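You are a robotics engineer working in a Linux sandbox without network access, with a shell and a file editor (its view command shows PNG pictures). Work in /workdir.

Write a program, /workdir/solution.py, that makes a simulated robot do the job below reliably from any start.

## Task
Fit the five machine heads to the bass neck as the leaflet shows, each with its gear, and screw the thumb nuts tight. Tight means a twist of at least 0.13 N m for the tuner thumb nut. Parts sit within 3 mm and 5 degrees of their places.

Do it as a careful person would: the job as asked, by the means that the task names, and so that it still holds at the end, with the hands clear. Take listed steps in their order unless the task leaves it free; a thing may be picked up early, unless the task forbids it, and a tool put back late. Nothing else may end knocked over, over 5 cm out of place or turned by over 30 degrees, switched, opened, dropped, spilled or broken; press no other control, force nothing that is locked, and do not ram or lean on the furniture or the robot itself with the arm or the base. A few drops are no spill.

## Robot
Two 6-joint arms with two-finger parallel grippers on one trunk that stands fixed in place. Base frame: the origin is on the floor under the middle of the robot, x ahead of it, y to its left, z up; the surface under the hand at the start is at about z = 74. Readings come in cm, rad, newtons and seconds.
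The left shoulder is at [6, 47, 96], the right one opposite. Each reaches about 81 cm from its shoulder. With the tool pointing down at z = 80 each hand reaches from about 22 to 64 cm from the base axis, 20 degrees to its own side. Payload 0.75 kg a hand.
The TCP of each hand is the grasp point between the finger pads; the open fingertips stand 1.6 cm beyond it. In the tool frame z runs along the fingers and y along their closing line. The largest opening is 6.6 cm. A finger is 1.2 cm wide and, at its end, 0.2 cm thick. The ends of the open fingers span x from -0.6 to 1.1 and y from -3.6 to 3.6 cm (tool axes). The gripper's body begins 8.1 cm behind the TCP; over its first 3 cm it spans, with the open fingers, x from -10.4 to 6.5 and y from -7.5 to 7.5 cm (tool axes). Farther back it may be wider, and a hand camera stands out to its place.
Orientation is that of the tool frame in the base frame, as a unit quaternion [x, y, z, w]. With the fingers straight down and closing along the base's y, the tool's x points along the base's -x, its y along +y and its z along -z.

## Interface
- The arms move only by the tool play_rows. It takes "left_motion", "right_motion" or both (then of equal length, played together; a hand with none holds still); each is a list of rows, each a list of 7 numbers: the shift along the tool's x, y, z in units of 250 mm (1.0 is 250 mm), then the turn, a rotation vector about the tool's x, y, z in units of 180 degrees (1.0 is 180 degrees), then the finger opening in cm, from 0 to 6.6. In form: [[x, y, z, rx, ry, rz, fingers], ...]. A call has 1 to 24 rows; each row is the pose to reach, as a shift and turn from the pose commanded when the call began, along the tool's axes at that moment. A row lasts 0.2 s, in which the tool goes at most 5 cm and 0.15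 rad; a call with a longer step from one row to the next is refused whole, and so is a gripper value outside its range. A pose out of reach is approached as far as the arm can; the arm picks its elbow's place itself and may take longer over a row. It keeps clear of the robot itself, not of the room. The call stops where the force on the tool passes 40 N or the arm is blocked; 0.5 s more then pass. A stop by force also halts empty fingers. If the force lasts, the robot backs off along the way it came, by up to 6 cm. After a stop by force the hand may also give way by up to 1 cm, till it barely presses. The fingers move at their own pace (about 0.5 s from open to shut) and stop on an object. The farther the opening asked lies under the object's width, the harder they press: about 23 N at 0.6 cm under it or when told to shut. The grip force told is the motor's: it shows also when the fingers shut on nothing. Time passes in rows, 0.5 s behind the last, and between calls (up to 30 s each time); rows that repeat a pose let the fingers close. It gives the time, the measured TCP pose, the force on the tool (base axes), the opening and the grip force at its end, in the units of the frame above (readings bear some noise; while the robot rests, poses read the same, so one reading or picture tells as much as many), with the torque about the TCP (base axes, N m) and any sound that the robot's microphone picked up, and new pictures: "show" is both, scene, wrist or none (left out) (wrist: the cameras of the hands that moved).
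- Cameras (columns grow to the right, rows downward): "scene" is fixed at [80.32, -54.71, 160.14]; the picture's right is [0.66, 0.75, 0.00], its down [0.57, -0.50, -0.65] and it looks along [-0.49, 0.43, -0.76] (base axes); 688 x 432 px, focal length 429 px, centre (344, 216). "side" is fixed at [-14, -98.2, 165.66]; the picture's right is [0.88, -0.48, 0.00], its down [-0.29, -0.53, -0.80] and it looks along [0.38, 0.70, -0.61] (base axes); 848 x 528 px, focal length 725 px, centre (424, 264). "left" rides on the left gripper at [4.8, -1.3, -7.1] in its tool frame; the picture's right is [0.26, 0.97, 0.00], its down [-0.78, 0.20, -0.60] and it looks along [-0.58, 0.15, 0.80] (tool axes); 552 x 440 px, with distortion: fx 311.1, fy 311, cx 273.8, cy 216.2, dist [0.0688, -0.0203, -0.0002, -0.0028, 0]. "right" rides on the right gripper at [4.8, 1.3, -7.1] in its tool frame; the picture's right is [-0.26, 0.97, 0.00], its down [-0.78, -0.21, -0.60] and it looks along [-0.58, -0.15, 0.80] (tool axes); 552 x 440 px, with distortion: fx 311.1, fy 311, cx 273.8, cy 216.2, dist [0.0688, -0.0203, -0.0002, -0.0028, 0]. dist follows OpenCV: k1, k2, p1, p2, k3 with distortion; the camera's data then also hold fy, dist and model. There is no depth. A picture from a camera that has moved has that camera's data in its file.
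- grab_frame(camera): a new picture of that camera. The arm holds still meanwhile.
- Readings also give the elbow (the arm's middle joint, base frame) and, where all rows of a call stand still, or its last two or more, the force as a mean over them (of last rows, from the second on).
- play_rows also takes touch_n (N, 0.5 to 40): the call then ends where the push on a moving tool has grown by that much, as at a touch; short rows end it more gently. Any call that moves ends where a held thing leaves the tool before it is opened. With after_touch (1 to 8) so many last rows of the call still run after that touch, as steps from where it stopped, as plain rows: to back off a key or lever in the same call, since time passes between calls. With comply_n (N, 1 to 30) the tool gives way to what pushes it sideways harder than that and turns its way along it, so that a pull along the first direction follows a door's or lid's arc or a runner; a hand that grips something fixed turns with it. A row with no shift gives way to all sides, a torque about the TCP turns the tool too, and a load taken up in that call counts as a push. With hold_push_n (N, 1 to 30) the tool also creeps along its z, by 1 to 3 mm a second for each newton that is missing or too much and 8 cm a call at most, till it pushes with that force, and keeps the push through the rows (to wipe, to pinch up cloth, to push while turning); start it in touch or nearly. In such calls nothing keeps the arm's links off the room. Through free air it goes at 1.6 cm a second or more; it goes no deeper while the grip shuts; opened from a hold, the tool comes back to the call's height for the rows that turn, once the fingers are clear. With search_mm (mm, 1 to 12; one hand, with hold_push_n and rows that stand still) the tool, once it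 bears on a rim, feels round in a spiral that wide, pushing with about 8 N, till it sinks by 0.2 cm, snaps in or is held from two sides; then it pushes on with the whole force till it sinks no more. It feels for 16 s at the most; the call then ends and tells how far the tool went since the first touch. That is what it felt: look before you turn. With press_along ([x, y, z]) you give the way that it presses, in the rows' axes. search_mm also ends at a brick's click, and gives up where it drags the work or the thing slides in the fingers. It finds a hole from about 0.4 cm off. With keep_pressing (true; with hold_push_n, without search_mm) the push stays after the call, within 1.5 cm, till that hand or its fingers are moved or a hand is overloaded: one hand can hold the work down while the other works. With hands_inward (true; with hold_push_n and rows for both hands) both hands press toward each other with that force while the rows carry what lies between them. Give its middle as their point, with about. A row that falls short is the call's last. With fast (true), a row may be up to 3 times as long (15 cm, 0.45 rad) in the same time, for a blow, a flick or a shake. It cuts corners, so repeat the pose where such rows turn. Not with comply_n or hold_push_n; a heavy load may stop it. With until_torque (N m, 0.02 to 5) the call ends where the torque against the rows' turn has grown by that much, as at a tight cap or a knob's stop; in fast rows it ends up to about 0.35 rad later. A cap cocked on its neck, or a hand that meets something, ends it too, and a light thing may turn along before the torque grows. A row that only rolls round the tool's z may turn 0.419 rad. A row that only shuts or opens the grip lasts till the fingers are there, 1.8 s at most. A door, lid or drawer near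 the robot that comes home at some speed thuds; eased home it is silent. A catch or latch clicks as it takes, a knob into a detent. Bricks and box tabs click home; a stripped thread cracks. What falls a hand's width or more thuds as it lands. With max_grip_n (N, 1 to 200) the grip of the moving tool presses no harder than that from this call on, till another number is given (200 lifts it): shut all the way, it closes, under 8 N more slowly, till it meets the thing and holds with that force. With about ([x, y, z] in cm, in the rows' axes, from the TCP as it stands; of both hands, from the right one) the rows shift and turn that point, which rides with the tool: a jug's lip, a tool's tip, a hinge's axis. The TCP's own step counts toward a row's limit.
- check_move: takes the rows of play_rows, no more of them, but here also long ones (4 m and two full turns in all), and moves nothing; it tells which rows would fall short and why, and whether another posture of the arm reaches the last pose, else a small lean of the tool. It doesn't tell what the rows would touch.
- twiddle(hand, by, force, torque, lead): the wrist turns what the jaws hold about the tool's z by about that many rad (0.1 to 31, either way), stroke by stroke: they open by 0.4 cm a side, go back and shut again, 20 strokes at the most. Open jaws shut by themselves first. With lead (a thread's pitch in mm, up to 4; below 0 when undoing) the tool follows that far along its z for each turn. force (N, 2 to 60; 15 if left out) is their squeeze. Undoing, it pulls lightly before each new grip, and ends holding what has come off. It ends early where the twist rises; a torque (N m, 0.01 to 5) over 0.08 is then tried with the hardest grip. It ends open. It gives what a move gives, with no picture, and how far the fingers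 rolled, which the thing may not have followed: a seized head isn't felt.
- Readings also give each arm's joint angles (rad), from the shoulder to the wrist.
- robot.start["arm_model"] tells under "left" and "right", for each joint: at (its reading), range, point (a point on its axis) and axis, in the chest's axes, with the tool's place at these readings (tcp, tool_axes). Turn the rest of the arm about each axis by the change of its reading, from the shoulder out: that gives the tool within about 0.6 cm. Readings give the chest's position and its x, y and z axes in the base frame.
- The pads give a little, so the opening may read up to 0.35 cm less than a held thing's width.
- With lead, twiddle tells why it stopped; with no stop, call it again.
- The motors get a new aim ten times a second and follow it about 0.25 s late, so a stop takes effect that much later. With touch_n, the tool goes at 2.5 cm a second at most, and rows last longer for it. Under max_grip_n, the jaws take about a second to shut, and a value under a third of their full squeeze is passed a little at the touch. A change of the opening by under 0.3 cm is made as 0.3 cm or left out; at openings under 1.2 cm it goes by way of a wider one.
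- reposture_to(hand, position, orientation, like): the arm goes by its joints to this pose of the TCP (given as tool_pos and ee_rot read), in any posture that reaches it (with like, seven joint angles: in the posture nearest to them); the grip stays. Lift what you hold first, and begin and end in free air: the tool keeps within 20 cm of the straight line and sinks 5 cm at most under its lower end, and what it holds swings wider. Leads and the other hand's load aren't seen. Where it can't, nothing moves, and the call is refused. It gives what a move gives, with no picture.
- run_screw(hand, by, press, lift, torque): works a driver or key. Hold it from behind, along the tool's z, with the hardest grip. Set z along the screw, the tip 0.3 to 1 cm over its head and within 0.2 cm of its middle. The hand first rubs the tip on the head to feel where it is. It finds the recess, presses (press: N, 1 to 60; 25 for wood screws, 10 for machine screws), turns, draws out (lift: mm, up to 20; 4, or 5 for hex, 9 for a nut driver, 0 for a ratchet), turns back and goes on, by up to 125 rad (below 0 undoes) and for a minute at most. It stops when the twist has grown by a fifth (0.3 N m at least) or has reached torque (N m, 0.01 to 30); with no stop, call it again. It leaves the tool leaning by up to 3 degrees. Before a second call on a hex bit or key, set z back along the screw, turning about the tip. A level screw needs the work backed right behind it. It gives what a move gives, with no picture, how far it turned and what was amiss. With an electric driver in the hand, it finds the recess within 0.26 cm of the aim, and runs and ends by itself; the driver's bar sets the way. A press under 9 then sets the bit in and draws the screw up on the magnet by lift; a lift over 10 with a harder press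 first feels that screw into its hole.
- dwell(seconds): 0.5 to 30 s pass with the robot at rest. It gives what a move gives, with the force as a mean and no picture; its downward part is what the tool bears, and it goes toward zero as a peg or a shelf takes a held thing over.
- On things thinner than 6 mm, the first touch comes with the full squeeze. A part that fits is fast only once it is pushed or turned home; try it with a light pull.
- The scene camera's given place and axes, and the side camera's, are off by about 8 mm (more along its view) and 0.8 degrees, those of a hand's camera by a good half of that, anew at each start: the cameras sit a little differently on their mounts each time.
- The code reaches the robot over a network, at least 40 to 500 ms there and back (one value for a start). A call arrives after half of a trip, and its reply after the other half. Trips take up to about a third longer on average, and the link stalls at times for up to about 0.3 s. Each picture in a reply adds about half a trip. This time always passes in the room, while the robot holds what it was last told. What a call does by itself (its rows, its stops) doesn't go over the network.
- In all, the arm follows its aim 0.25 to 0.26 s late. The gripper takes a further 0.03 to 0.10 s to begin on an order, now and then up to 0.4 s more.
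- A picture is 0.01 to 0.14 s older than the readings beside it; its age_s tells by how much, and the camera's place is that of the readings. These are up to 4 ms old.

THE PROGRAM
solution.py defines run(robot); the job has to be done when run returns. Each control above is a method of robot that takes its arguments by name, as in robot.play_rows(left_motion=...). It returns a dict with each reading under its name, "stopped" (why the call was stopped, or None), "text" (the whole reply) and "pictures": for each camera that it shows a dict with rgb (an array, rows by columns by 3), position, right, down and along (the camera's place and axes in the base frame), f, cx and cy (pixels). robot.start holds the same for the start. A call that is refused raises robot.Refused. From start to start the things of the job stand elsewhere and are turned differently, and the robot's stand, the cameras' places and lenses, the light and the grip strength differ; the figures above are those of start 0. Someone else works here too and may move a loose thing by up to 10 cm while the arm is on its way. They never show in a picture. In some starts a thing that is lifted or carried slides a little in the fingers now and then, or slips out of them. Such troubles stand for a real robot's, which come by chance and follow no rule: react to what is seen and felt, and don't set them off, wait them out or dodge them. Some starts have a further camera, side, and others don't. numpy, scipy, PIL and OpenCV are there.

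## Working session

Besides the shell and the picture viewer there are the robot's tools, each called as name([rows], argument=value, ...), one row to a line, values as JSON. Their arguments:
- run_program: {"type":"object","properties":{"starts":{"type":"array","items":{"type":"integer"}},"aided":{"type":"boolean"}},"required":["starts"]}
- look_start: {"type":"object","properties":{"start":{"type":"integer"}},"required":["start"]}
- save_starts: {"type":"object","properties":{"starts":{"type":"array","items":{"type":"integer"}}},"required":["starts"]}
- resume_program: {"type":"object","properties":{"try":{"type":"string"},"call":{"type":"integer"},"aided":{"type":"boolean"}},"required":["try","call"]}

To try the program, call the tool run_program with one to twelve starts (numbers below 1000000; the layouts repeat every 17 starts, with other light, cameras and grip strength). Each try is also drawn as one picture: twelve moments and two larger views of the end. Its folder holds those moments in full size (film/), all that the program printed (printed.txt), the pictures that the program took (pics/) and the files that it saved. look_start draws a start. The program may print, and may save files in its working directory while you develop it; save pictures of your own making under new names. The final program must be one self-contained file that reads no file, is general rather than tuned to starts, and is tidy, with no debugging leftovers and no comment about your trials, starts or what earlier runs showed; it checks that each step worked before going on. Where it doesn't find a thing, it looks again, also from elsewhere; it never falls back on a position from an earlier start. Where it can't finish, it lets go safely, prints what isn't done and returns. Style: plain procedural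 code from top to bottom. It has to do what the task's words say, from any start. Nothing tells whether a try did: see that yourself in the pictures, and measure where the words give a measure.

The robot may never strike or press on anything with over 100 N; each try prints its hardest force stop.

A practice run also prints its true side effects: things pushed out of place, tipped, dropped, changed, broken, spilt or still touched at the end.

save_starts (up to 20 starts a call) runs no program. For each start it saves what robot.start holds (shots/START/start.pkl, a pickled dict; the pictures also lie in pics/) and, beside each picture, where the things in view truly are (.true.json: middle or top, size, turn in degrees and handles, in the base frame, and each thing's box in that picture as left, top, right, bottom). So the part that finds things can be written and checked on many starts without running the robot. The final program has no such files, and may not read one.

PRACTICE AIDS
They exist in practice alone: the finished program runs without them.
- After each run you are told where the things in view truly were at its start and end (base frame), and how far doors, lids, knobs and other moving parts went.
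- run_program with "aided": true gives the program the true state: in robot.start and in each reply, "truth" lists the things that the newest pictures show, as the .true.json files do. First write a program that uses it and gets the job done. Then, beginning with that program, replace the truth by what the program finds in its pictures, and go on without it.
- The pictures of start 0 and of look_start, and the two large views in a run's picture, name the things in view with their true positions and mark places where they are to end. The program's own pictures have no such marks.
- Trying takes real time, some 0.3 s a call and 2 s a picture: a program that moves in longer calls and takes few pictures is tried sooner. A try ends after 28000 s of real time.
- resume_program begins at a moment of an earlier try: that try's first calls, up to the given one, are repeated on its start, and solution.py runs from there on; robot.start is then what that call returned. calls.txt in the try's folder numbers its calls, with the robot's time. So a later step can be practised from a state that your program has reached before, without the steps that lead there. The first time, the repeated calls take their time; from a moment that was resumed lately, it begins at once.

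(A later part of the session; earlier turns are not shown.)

```bash
cd /workdir && cat src/60_grasps.py
```

```text
# ---------------------------------------------------------------- grasps, and the way from one to the next

TIP = np.array([0.39, 0.0, 1.62])   # the middle of the fingertips' edge
LEANS = np.radians([-62, -58, -54, -50, -46, -41, -35, -28, -20, -10, 0, 10, 20, 28, 35, 41, 46, 50, 54, 58, 62])


def pinches(name, frame, depth, bearings, leans, width, spare, cost):
    """Grasps about the frame's z: the fingers close across it and their lowest corner lies depth below its origin."""
    grasps = []
    for bearing in np.radians(bearings):
        for lean in leans:
            R, edge = DOWN @ rot_y(lean), 0.51 * np.sign(lean)
            corner = np.array([edge * np.cos(2 * lean), 0, -depth])
            T = frame @ pose(rot_z(bearing)) @ pose(R, corner - R @ (TIP - [edge, 0, 0]))
            grasps.append(SimpleNamespace(name=name, T=T, width=width, opening=width + 2 * spare,
                                          cost=cost + 0.3 * lean ** 2))
    return grasps


def fits_round(shape, grasp):
    """Whether the fingers pass the rest of the part as they close."""
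    dense = np.linspace(1.62, -6, 40)
    fingers = np.vstack([finger(side, opening, dense) for side in (-1, 1)
                         for opening in np.linspace(grasp.width + 0.3, grasp.opening + 0.2, 3)])
    fingers = np.vstack([fingers, (fingers[:-2] + fingers[2:]) / 2])
    return distance(shape.solids, apply(grasp.T, fingers)).min() > 0.11


def head_grasps():
    round_ = np.arange(0, 360, 7.5)
    grasps = pinches("stud and worm", pose(p=[0, 1.0, 0.7]), 0.38, (0, 180), LEANS, 2.69, 0.55, 0.0)
    grasps += pinches("stud", pose(p=[0, 0, 0.7]), 0.38, round_, LEANS, 0.68, 0.6, 0.9)
    for leans, cost in (LEANS[LEANS >= 0], 0.1), (LEANS[LEANS < 0], 0.9):
        grasps += pinches("plate", pose(p=[0, 0, 0.09]), 0.4, (90, 270), leans, 3.08, 0.55, cost)
    grasps += pinches("paddle", pose(p=PADDLE), 0.5, range(0, 360, 30), LEANS[4:-4:2], 3.3, 0.55, 0.8)
    for a in np.radians(range(0, 360, 30)):
        across = pose(rot_z(a) @ rot_y(np.pi / 2), [0, 0, -1.9])
        grasps += pinches("post", across, 0.5, (0, 180), LEANS[4:-4:2], 1.38, 0.6, 0.6)
    grasps += pinches("post", pose(rot_x(np.pi), [0, 0, -1.9]), 0.5, range(0, 360, 30), LEANS[7:-7:3], 1.38, 0.6, 0.6)
    return [grasp for grasp in grasps if fits_round(HEAD, grasp)]


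def nut_grasps():
    """The first kind serves to screw a nut on; the others get it out of a corner or turn it up."""
    middle = pose(p=NUT.middle)
    grasps = pinches("rim", middle, 0.35, [0], np.r_[LEANS, np.radians([-52, -48])], 1.75, 0.575, 0.0)
    grasps += pinches("top", middle, -0.05, [0], LEANS[3:-3], 1.75, 0.35, 0.7)
    for tilt in (-0.22, 0.22):
        grasps += pinches("top", middle @ pose(rot_x(tilt)), 0.05, [0], LEANS[3:-3], 1.75, 0.35, 0.9)
    grasps += pinches("foot", middle @ pose(rot_x(np.pi)), 0.35, [0], LEANS[::2], 1.75, 0.575, 0.0)
    for along, cost in (0, 0.2), (-0.3, 0.9), (0.3, 0.9):
        across = middle @ pose(rot_y(np.pi / 2), along * UP)
        grasps += pinches("side", across, 0.3, (0, 180), LEANS[6:-6], 1.75, 0.35, cost)
    return grasps + pinches("ends", middle @ pose(rot_y(np.pi / 2)), 0.3, (90, 270), LEANS[6:-6], 1.1, 0.45, 0.2)


def tilted(up):
    """The turns, at all bearings, that make this direction of a part point up."""
    return [rot_z(a) @ Rotation.align_vectors([UP], [up])[0].as_matrix() for a in np.radians(range(0, 360, 20))]


SPINS = np.array([pose(rot_z(a)) for a in np.radians(range(0, 360, 10))])
HEAD.grasps, HEAD.spins = head_grasps(), SPINS[:1]
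GEAR.grasps, GEAR.spins = pinches("rim", pose(p=[0, 0, 0.35]), 0.25, [0], LEANS, 2.65, 0.5, 0.0), SPINS
NUT.grasps, NUT.spins = nut_grasps(), SPINS
# How each part is laid down for another grasp, the best way first; and detours, from which it may topple into that.
HEAD.rests = tilted([0.1, -0.844, 0.527])
HEAD.detours = tilted([0.2, -0.98, 0]) + tilted([-0.45, -0.3, 0.84]) + tilted([0, -0.14, -0.99])
GEAR.rests, GEAR.detours = [np.eye(3)], []
NUT.rests, NUT.detours = [np.eye(3)] * 3 + [rot_z(a) @ rot_y(np.pi / 2) for a in np.radians(range(0, 360, 45))], []
# How far each part needs room to rise, and how far it is lifted before it can be drawn back along the fingers.
HEAD.rise, GEAR.rise, NUT.rise = 4.0, 1.8, 1.6
HEAD.lift, GEAR.lift, NUT.lift = 4.0, 1.8, 0.4
# Fingers that stand closer than this don't hold the part, whichever way it has turned.
HEAD.thinnest, GEAR.thinnest, NUT.thinnest = 0.25, 0.55, 0.9
# How far a part may be from where it was seen (board's axes), and how far it may slide in the fingers (tool's axes).
HEAD.shift, HEAD.slide = [0.3, 0.3, 0.05, 0.02, 0.02, 0.03], [0.2, 0.06, 0.2, 0.15, 0.15, 0.15]
GEAR.shift = NUT.shift = [0.3, 0.3, 0.01, 0.002, 0.002, 0.002]
GEAR.slide = NUT.slide = [0.1, 0.02, 0.1, 0.005, 0.05, 0.005]


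def backed(T, by):
    """Tool poses drawn back along the fingers."""
    return T @ pose(p=[0, 0, -by])


def grasp_costs(hand, grasps, places, solids, rise):
    """How awkward each grasp is on a part at each of these places, with room to rise; infinite if it can't be done."""
    T = (places[:, None] @ np.array([grasp.T for grasp in grasps])).reshape(-1, 4, 4)
    openings, costs = np.tile([grasp.opening for grasp in grasps], len(places)), np.full(len(T), np.inf)
    for opening in np.unique(openings):
        k = np.flatnonzero((openings == opening) & (T[:, 2, 2] < -0.4))
        points = np.vstack([gripper_points(opening), BETWEEN_FINGERS])
        if len(k):
            reach = np.min([slack(joints_for(hand, P)) for P in (T[k], backed(T[k], 3), shifted(T[k], rise * UP))], 0)
            k, reach = k[reach > 0.01], reach[reach > 0.01]
            free = room(T[k], points, solids, 0.1) > 0.05
            k, reach = k[free], reach[free]
            beside = np.minimum(*(room(P, points, solids, 0.45) for P in (shifted(T[k], 0.4 * UP), backed(T[k], 3))))
            tight = 2.5 * (0.45 - beside) + 12 * np.maximum(0.3 - reach, 0) ** 2 + 0.4 * (1 + T[k, 2, 2])
            costs[k] = np.where(beside > 0.05, tight, np.inf)
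    return costs.reshape(len(places), -1) + [grasp.cost for grasp in grasps]


def cost_table(choices, places, spins, solids, rise):
    """The costs by place, by spin about the part's axis, and by choice of hand and grasp."""
    spun = (places[:, None] @ spins).reshape(-1, 4, 4)
    table = np.zeros((len(spun), len(choices)))
    for hand in SIDE:
        own = [k for k, choice in enumerate(choices) if choice[0] == hand]
        if own and len(places):
            table[:, own] = grasp_costs(hand, [choices[k][1] for k in own], spun, solids, rise)
    return table.reshape(len(places), len(spins), len(choices))


def easiest(shape, choices, places, solids, rise):
    """For each place and each choice of hand and grasp: the least cost, and the part's pose spun to suit it."""
    table = cost_table(choices, places, shape.spins, solids, rise)
    return table.min(1), places[:, None] @ shape.spins[table.argmin(1)]


def eased(solids, give):
    """The obstacles made this much smaller, but for the height of the bench and the mat."""
    return shrunk(solids[:len(BENCH)], [give, give, 0]) + shrunk(solids[len(BENCH):], give)


GIVES = (0, 0.2, 0.4)   # by how much the margins are given up, step by step, where nothing else is possible
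NOTCH = np.radians(5)
STROKES = {3: 1.5, 4: 0.8, 5: 0.55, 6: 0.4, 9: 0.0}   # half a stroke's length in notches, and what its shortness costs


def strokes(choices, place, solids):
    """For each choice of hand and grasp, the best stroke about a stud: its cost, the nut's pose midway, its half."""
    spins = np.array([pose(rot_z(a)) for a in np.arange(72) * NOTCH])
    rims = [k for k, (_, grasp) in enumerate(choices) if grasp.name == "rim"]
    table = np.full((len(spins), len(choices)), np.inf)
    for give in GIVES:
        table[:, rims] = cost_table([choices[k] for k in rims], place[None], spins, eased(solids, give), NUT.rise)[0]
        costs = np.vstack([np.max([np.roll(table, k, 0) for k in range(-half, half + 1)], 0) + extra
                           for half, extra in STROKES.items()])
        if np.isfinite(costs).any():
            break
    kind, spin = np.divmod(costs.argmin(0), len(spins))
    return costs.min(0), place @ spins[spin], np.array(list(STROKES))[kind] * NOTCH


def all_choices(shape):
    return [(hand, grasp) for hand in SIDE for grasp in shape.grasps]


def resting_places(part, rests):
    """Poses, turned as these rests are, in which the part lies free on the mat between the two arms."""
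    shape, solids, places = part.shape, obstacles(part)[len(BENCH):], []
    xs, ys, spare = ((-12, -9), range(4, 29, 6), 1.2) if shape is HEAD else ((-13.5, -10.5), range(-8, 23, 6), 2.5)
    for spot in corners(xs, ys, [0]):
        for R in rests:
            low = (np.vstack(shape.pieces) @ R[2]).min()
            places.append(pose(R, (spot - R @ shape.middle) * [1, 1, 0] + (MAT_TOP - low) * UP))
    places = np.array(places)
    points = skin(shape.solids, 1.0) @ np.swapaxes(places[:, :3, :3], 1, 2) + places[:, None, :3, 3]
    places = places[(distance(solids, points).min(1) > spare) & (points[..., 0].min(1) > -16.5)]
    return job.random.permutation(places)[:60 if shape is HEAD else 16]


def pick_costs(part, choices, solids):
    """What it costs to take the part where it lies. Grasps that failed there cost more, and tight ones come last."""
    for give in GIVES:
        (costs,), (poses,) = easiest(part.shape, choices, part.T[None], eased(solids, give), part.shape.rise)
        if np.isfinite(costs).any():
            break
    for k, (hand, grasp) in enumerate(choices):
        costs[k] += sum(0.7 * (gap(T, poses[k] @ grasp.T) < np.array([2, 0.35])).all()
                        for other, T in job.failed if other == hand)
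    return costs + 3 * give, poses


def with_rests(part, choices, table, poses, rests):
    """The likelier choices, with their costs and poses at the start, at the goal and at places on the mat."""
    count = 110 if part.shape is HEAD else 30
    usable = [np.argsort(row + job.random.uniform(0, 1.5, len(row)))[:min(np.isfinite(row).sum(), count)]
              for row in table]
    chosen = np.unique(np.concatenate([*usable, [table.sum(0).argmin()]]))
    choices = [choices[k] for k in chosen]
    more = easiest(part.shape, choices, shifted(resting_places(part, rests), 0.1 * UP), obstacles(part), 3)
    return choices, np.vstack([table[:, chosen], more[0]]), np.vstack([poses[:, chosen], shifted(more[1], -0.1 * UP)])


def best_move(shape, choices, table, poses):
    """The first move of the cheapest chain to the goal, or else the one that leaves the part lying best."""
    to_go = np.r_[np.inf, 0, 40 - 10 * poses[2:, 0, 2, :3] @ shape.rests[0][2]]
    for _ in range(3):
        onward = (table + to_go[:, None]).min(0)
        to_go[2:] = np.minimum(to_go[2:], 0.6 + (table[2:] + onward).min(1))
    total = table[0] + table + to_go[:, None]
    place, k = np.unravel_index(total.argmin(), total.shape)
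    return SimpleNamespace(hand=choices[k][0], grasp=choices[k][1], start=poses[0, k], end=poses[place, k],
                           last=place == 1, cost=total[place, k])


def plan(part, goal):
    """The next move of a part toward its goal: straight there, or to a place on the mat that serves better.

    With no goal, any place on the mat will do. Gives the hand, the grasp, the part's pose before and after as the
    grasp has them, and whether that is the goal.
    """
    shape, solids, choices = part.shape, obstacles(part), all_choices(part.shape)
    first = pick_costs(part, choices, solids)
    if goal is None:
        last = np.full(len(choices), np.inf), first[1]
    elif shape is NUT:
        last = strokes(choices, goal, solids)
    else:
        costs, ends = easiest(shape, choices, np.array([goal, shifted(goal, 0.4 * UP)]), solids, shape.rise)
        higher = np.isinf(costs[0]) & [grasp.name == "plate" for _, grasp in choices]
        last = np.where(higher, costs[1], costs[0]), np.where(higher[:, None, None], ends[1], ends[0])
    ends = choices, np.array([first[0], last[0]]), np.array([first[1], last[1]])
    step = best_move(shape, *ends)
    if np.isinf(step.cost) or step.cost > last[0].min() + 1.2:
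        step = best_move(shape, *with_rests(part, *ends, shape.rests))
    if np.isinf(step.cost):
        step = best_move(shape, *with_rests(part, *ends, shape.detours + tilted(part.T[2, :3])))
    if np.isinf(step.cost):
        raise Trouble("no hand can get hold of the %s" % shape.name)
    return step
```

```bash
cd /workdir && show(){ awk -v pat="TIGHTEN $2 " 'index($0,pat){f=1} f{print} f&&/^(SEAT|Trying)/{c++; if(c>=1)exit}' runs/$1/out.txt | cut -c1-130 > /tmp/x; head -3 /tmp/x; echo ...; grep -n idle /tmp/x | tail -3; tail -$3 /tmp/x; echo; }; show 055_start108 957 22; show 055_start114 710 18; show 055_start111 1118 18;  show 055_start108 701 18; grep -n "TIGHTEN\|Trying\|SEAT thumb" runs/055_start108/out.txt | cut -c1-150;  grep -n "TIGHTEN\|Trying\|SEAT thumb" runs/055_start111/out.txt | cut -c1-150
```

```text
TIGHTEN 957 t2354 1 right lean -35.0 half 0.79 cost 0.18
   stud q 0.54 [ 0.11 -0.08 -0.12]
   stroke 966 idle a -0.79 Mz 0.13 w 2.91 g 0 F [-10.8 -13.4   3. ] at [ 0.21 -0.03  0.07] 
...
4:   stroke 968 idle a 0.15 Mz 0.10 w 2.91 g 0 F [12.9  8.2 -4. ] at [0.06 0.04 0.26] 
5:   stroke 969 idle a -0.15 Mz 0.12 w 2.91 g 0 F [ -8.8 -10.2   2.9] at [-0.02  0.02  0.2 ] 
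6:   stroke 970 idle a -0.44 Mz 0.12 w 2.91 g 0 F [-8.6 -9.8  2.8] at [0.04 0.02 0.12] 
TIGHTEN 957 t2354 1 right lean -35.0 half 0.79 cost 0.18
   stud q 0.54 [ 0.11 -0.08 -0.12]
   stroke 966 idle a -0.79 Mz 0.13 w 2.91 g 0 F [-10.8 -13.4   3. ] at [ 0.21 -0.03  0.07] 
   stroke 968 idle a 0.15 Mz 0.10 w 2.91 g 0 F [12.9  8.2 -4. ] at [0.06 0.04 0.26] 
   stroke 969 idle a -0.15 Mz 0.12 w 2.91 g 0 F [ -8.8 -10.2   2.9] at [-0.02  0.02  0.2 ] 
   stroke 970 idle a -0.44 Mz 0.12 w 2.91 g 0 F [-8.6 -9.8  2.8] at [0.04 0.02 0.12] 
   stroke 972 grip a 0.15 Mz 0.24 w 1.66 g 27 F [11.6  6.4 -3.2] at [-0.12  0.2   0.02] 
   stroke 973 grip a -0.15 Mz 0.14 w 1.66 g 28 F [-12.1 -10.7   2.4] at [0.05 0.17 0.03] 
   stroke 974 grip a -0.44 Mz 0.22 w 1.59 g 28 F [ -8.4 -11.    2.1] at [0.09 0.05 0.06] 
   firm 3
SEAT thumb nut 1 [-0.15 -0.14  0.01] [ 0.8 -0.8  0.3] q 0.72

TIGHTEN 710 t1504 0 right lean -52.0 half 0.26 cost 2.63
   stud q 0.42 [0.11 0.14 0.05]
   stroke 720 idle a -0.26 Mz 0.11 w 2.89 g 0 F [-12.5 -14.8   4.9] at [-0.19  0.26 -0.08] 
...
38:   stroke 790 idle a 0.09 Mz 0.10 w 2.89 g 0 F [19.3 11.4 -5.4] at [0.01 0.31 0.11] 
39:   stroke 791 idle a -0.09 Mz 0.08 w 2.89 g 0 F [-14.2 -14.    3.8] at [ 0.01  0.2  -0.04] 
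40:   stroke 792 idle a -0.26 Mz 0.16 w 2.89 g 0 F [-12.5 -13.3   4.1] at [-0.17  0.3   0.08] 
   firm 0
   stroke 940 grip a 0.09 Mz 0.09 w 1.63 g 34 F [23.4 12.7 -8.9] at [-0.01  0.14  0.01] 
   stroke 941 grip a -0.09 Mz 0.07 w 1.63 g 33 F [4.8 3.4 1.3] at [-0.01  0.13  0.02] 
   stroke 942 grip a -0.26 Mz 0.23 w 1.63 g 33 F [ -9.2 -11.4   3.4] at [-0.05  0.14  0.04] 
   firm 0
   stroke 944 grip a 0.09 Mz 0.19 w 1.63 g 33 F [18.2 10.6 -5.5] at [-0.22  0.07 -0.08] 
   stroke 945 grip a -0.09 Mz 0.05 w 1.59 g 34 F [-13.8 -13.4   4.1] at [-0.18  0.1  -0.08] 
   stroke 946 grip a -0.26 Mz 0.24 w 1.55 g 33 F [-14.2 -15.6   6.9] at [-0.15  0.13 -0.04] 
   firm 1
   stroke 948 grip a 0.09 Mz 0.25 w 1.66 g 33 F [19.9 11.8 -7.4] at [-0.09  0.13  0.08] 
   stroke 949 grip a -0.09 Mz 0.06 w 1.63 g 33 F [-10.4 -11.6   3.6] at [-0.01  0.18  0.08] 
   stroke 950 grip a -0.26 Mz 0.18 w 1.59 g 33 F [-5.2 -4.6  3.8] at [-0.04  0.17  0.05] 
   firm 2
   stroke 952 grip a 0.09 Mz 0.23 w 1.66 g 33 F [21.2 13.7 -8.4] at [-0.15  0.04  0.11] 
   stroke 953 grip a -0.09 Mz 0.11 w 1.63 g 32 F [-10.5 -11.4   3.2] at [-0.12  0.1   0.09] 
   stroke 954 grip a -0.26 Mz 0.22 w 1.55 g 33 F [-10.4 -12.6   5.3] at [-0.13  0.07  0.09] 
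   firm 3
SEAT thumb nut 0 [ 0.04  0.16 -0.05] [0.2 0.6 0.4] q 0.73

TIGHTEN 1118 t2409 0 left lean -35.0 half 0.79 cost 0.18
   stud q 0.61 [ 0.16 -0.16 -0.05]
   stroke 1128 idle a -0.79 Mz 0.13 w 2.88 g 0 F [-14.7   8.2   1.9] at [ 0.03 -0.2   0.07] 
...
21:   stroke 1164 idle a 0.15 Mz 0.07 w 2.88 g 0 F [ 11.3 -12.7  -4.5] at [ 0.24 -0.05  0.18] 
22:   stroke 1165 idle a -0.15 Mz 0.07 w 2.88 g 0 F [-8.3  5.7  1.7] at [ 0.12 -0.16  0.28] 
23:   stroke 1166 idle a -0.44 Mz 0.09 w 2.88 g 0 F [-11.5   8.3   2.7] at [ 0.08 -0.13  0.33] 
   stroke 1190 grip a 0.15 Mz 0.08 w 1.58 g 27 F [ 10.5 -11.7  -4.9] at [ 0.09 -0.14  0.05] 
   stroke 1191 grip a -0.15 Mz 0.08 w 1.58 g 28 F [-12.9   7.7   4.2] at [ 0.04 -0.23  0.08] 
   stroke 1192 grip a -0.44 Mz 0.12 w 1.58 g 27 F [-13.1   8.2   3.5] at [-0.07 -0.34  0.08] 
   firm 0
   stroke 1194 grip a 0.15 Mz 0.08 w 1.60 g 27 F [ 5.9 -8.1 -3.9] at [-0.01 -0.02 -0.01] 
   stroke 1195 grip a -0.15 Mz 0.04 w 1.60 g 28 F [-3.3  1.1  2.7] at [-0.03 -0.07  0.03] 
   stroke 1196 grip a -0.44 Mz 0.12 w 1.60 g 28 F [-13.3   9.8   4.5] at [-0.08 -0.13  0.03] 
   firm 0
   stroke 1198 grip a 0.15 Mz 0.08 w 1.60 g 27 F [  9.3 -10.7  -5. ] at [ 0.06 -0.1  -0.02] 
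   stroke 1199 grip a -0.15 Mz 0.18 w 1.58 g 27 F [-8.7  6.   2.7] at [-0.04 -0.18  0.02] 
   stroke 1200 grip a -0.44 Mz 0.24 w 1.60 g 27 F [-14.7   8.    4.9] at [-0.11 -0.25  0.  ] 
   firm 0
   stroke 1202 grip a 0.15 Mz 0.20 w 1.64 g 27 F [ 8.8 -9.1 -4.5] at [ 0.14 -0.14  0.06] 
   stroke 1203 grip a -0.15 Mz 0.16 w 1.55 g 27 F [-8.8  4.8  1.3] at [ 0.18 -0.38  0.2 ] 
   firm 1
   stroke 1205 grip a 0.15 Mz 0.24 w 1.62 g 27 F [ 10.3 -11.1  -3.3] at [ 0.19 -0.17  0.01] 
  ! 1206 play_rows left joints allow a turn about the tool's z of: [2.793, -3.316] | stopped in row 4 (left hand): the held thing 
Trying again: the left hand was stopped: stopped in row 4 (left hand): the held thing left the tool; the commanded pose is now the

TIGHTEN 701 t1606 0 left lean -41.0 half 0.79 cost 0.47
   stud q 0.62 [ 0.31 -0.23 -0.06]
   stroke 711 idle a -0.79 Mz 0.15 w 2.89 g 0 F [-17.   11.7   3.1] at [-0.06  0.05 -0.19] 
...
21:   stroke 747 idle a 0.15 Mz 0.11 w 2.89 g 0 F [ 10.6 -13.   -4.8] at [ 0.04 -0.02  0.2 ] 
22:   stroke 748 idle a -0.15 Mz 0.09 w 2.89 g 0 F [-8.5  6.7  3.2] at [-0.18  0.05 -0.02] 
23:   stroke 749 idle a -0.44 Mz 0.10 w 2.89 g 0 F [-13.3   8.6   3.3] at [-0.1   0.04 -0.06] 
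   firm 0
   stroke 771 grip a 0.15 Mz 0.09 w 1.59 g 29 F [  9.2 -13.   -4.6] at [-0.02 -0.13 -0.02] 
   stroke 772 grip a -0.15 Mz 0.07 w 1.59 g 28 F [-10.8   8.    2.8] at [-0.09 -0.18 -0.02] 
   stroke 773 grip a -0.44 Mz 0.20 w 1.59 g 28 F [-13.4   8.6   3.1] at [-0.16 -0.26 -0.  ] 
   firm 0
   stroke 775 grip a 0.15 Mz 0.16 w 1.59 g 28 F [ 10.7 -14.9  -5.1] at [ 0.02 -0.15  0.14] 
   stroke 776 grip a -0.15 Mz 0.21 w 1.61 g 28 F [-7.6  4.4  2.2] at [-0.06 -0.19  0.18] 
   stroke 777 grip a -0.44 Mz 0.23 w 1.43 g 28 F [-10.4   4.4   3.5] at [-0.04 -0.47  0.43] 
   firm 1
   stroke 779 grip a 0.15 Mz 0.10 w 1.59 g 27 F [ 10.2 -12.   -6. ] at [ 0.01 -0.12  0.  ] 
   stroke 780 grip a -0.15 Mz 0.30 w 1.61 g 28 F [-9.9  6.3  1.4] at [-0.03 -0.23  0.03] 
   stroke 781 grip a -0.44 Mz 0.17 w 1.46 g 28 F [-10.1   4.7   3.1] at [-0.08 -0.45  0.34] 
   firm 2
   stroke 783 grip a 0.15 Mz 0.11 w 1.59 g 28 F [ 10.7 -13.7  -5.3] at [ 0.05 -0.15  0.08] 
   stroke 784 grip a -0.15 Mz 0.24 w 1.59 g 28 F [-11.6   7.9   4.9] at [ 0.01 -0.25  0.09] 
   stroke 785 grip a -0.44 Mz 0.20 w 1.40 g 28 F [-9.7  4.1  3.5] at [-0.02 -0.56  0.3 ] 
   firm 3
SEAT thumb nut 0 [ 0.02 -0.02  0.12] [ 4.3 -1.9  0.7] q 0.73

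115:Trying again: the machine head sits too crooked in the fingers
160:Trying again: the machine head has slipped in the fingers
195:Trying again: no machine head lies where one was seen
369:SEAT thumb nut 0 [0.06 0.17 0.74] [-0.9 -0.8  0.8] q 0.66
371:TIGHTEN 701 t1606 0 left lean -41.0 half 0.79 cost 0.47
430:SEAT thumb nut 0 [ 0.02 -0.02  0.12] [ 4.3 -1.9  0.7] q 0.73
468:SEAT thumb nut 1 [ 0.02 -0.11  0.41] [ 1.  -1.3  0.7] q 0.76
470:TIGHTEN 868 t2070 1 right lean -28.0 half 0.79 cost 0.16
528:Trying again: the right hand was stopped: stopped in row 4 (right hand): the held thing left the tool; the commanded pose is now the measured one
529:SEAT thumb nut 1 [-0.17 -0.16  0.02] [ 1.2 -1.   0.6] q 0.73
531:TIGHTEN 957 t2354 1 right lean -35.0 half 0.79 cost 0.18
541:SEAT thumb nut 1 [-0.15 -0.14  0.01] [ 0.8 -0.8  0.3] q 0.72
570:SEAT thumb nut 2 [ 0.11 -0.16  0.38] [-0.5  1.2 -0.9] q 0.77
572:TIGHTEN 1031 t2534 2 right lean -10.0 half 0.79 cost 0.04
631:SEAT thumb nut 2 [ 0.14 -0.16 -0.01] [-0.5 -0.4 -0.7] q 0.75
666:SEAT thumb nut 3 [ 0.16 -0.11  0.37] [0.  0.9 0.2] q 0.80
668:TIGHTEN 1175 t2934 3 right lean -28.0 half 0.79 cost 0.12
725:SEAT thumb nut 3 [ 0.18 -0.15  0.01] [ 0.3  1.1 -0.9] q 0.76
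758:SEAT thumb nut 4 [ 0.16 -0.18  0.33] [ 0.3  0.2 -0.5] q 0.75
760:TIGHTEN 1319 t3356 4 left lean -20.0 half 0.79 cost 0.08
811:SEAT thumb nut 4 [ 0.19 -0.18  0.03] [-0.3 -0.3  0.1] q 0.75
25:Trying again: the machine head sits too crooked in the fingers
45:Trying again: the right hand was stopped: stopped in row 4 (right hand): the held thing left the tool; the commanded pose is now the measured one
71:Trying again: the machine head sits too crooked in the fingers
174:Trying again: the machine head doesn't sit right
189:Trying again: the right hand was stopped: out of reach
226:Trying again: the machine head sits too crooked in the fingers
239:Trying again: the machine head sits too crooked in the fingers
282:Trying again: no machine head lies where one was seen
290:Trying again: the right hand was stopped: stopped in row 10 (right hand): the held thing left the tool; the commanded pose is now the measured one
292:Trying again: no machine head lies where one was seen
310:Trying again: the machine head has slipped in the fingers
371:Trying again: the left hand was stopped: stopped in row 6 (left hand): the held thing left the tool; the commanded pose is now the measured one
408:Trying again: no machine head lies where one was seen
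603:SEAT thumb nut 0 [-0.01 -0.04  0.39] [-0.1  0.2 -0. ] q 0.77
605:TIGHTEN 1118 t2409 0 left lean -35.0 half 0.79 cost 0.18
667:Trying again: the left hand was stopped: stopped in row 4 (left hand): the held thing left the tool; the commanded pose is now the measured one
668:SEAT thumb nut 0 [-0.06 -0.04  0.01] [ 0.5  0.5 -0.2] q 0.75
670:TIGHTEN 1213 t2684 0 left lean -28.0 half 0.79 cost 0.23
684:SEAT thumb nut 0 [-0.05 -0.08 -0.02] [1.2 0.2 0.9] q 0.75
736:SEAT thumb nut 1 [-0.03 -0.03  0.38] [-0.4 -0.7  0.6] q 0.72
738:TIGHTEN 1335 t2939 1 right lean -41.0 half 0.79 cost 0.48
797:SEAT thumb nut 1 [-0.1  -0.02  0.02] [ 0.9 -1.9  0.7] q 0.71
837:SEAT thumb nut 2 [ 0.19 -0.05  0.33] [ 0.5 -0.1  0. ] q 0.76
839:TIGHTEN 1484 t3304 2 right lean -28.0 half 0.79 cost 0.12
898:SEAT thumb nut 2 [ 0.21 -0.02 -0.03] [ 0.4 -0.5 -0.4] q 0.74
936:SEAT thumb nut 3 [ 0.22 -0.07  0.4 ] [-0.3  0.3 -0.1] q 0.77
938:TIGHTEN 1653 t3724 3 left lean -28.0 half 0.79 cost 0.12
997:SEAT thumb nut 3 [ 0.22 -0.06  0.04] [0.1 0.4 0.7] q 0.77
1035:SEAT thumb nut 4 [0.21 0.   0.49] [-0.2 -1.1  0.6] q 0.64
1037:TIGHTEN 1818 t4164 4 left lean -10.0 half 0.79 cost 0.02
1096:SEAT thumb nut 4 [0.27 0.02 0.04] [ 0.8  0.5 -0.4] q 0.72
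```

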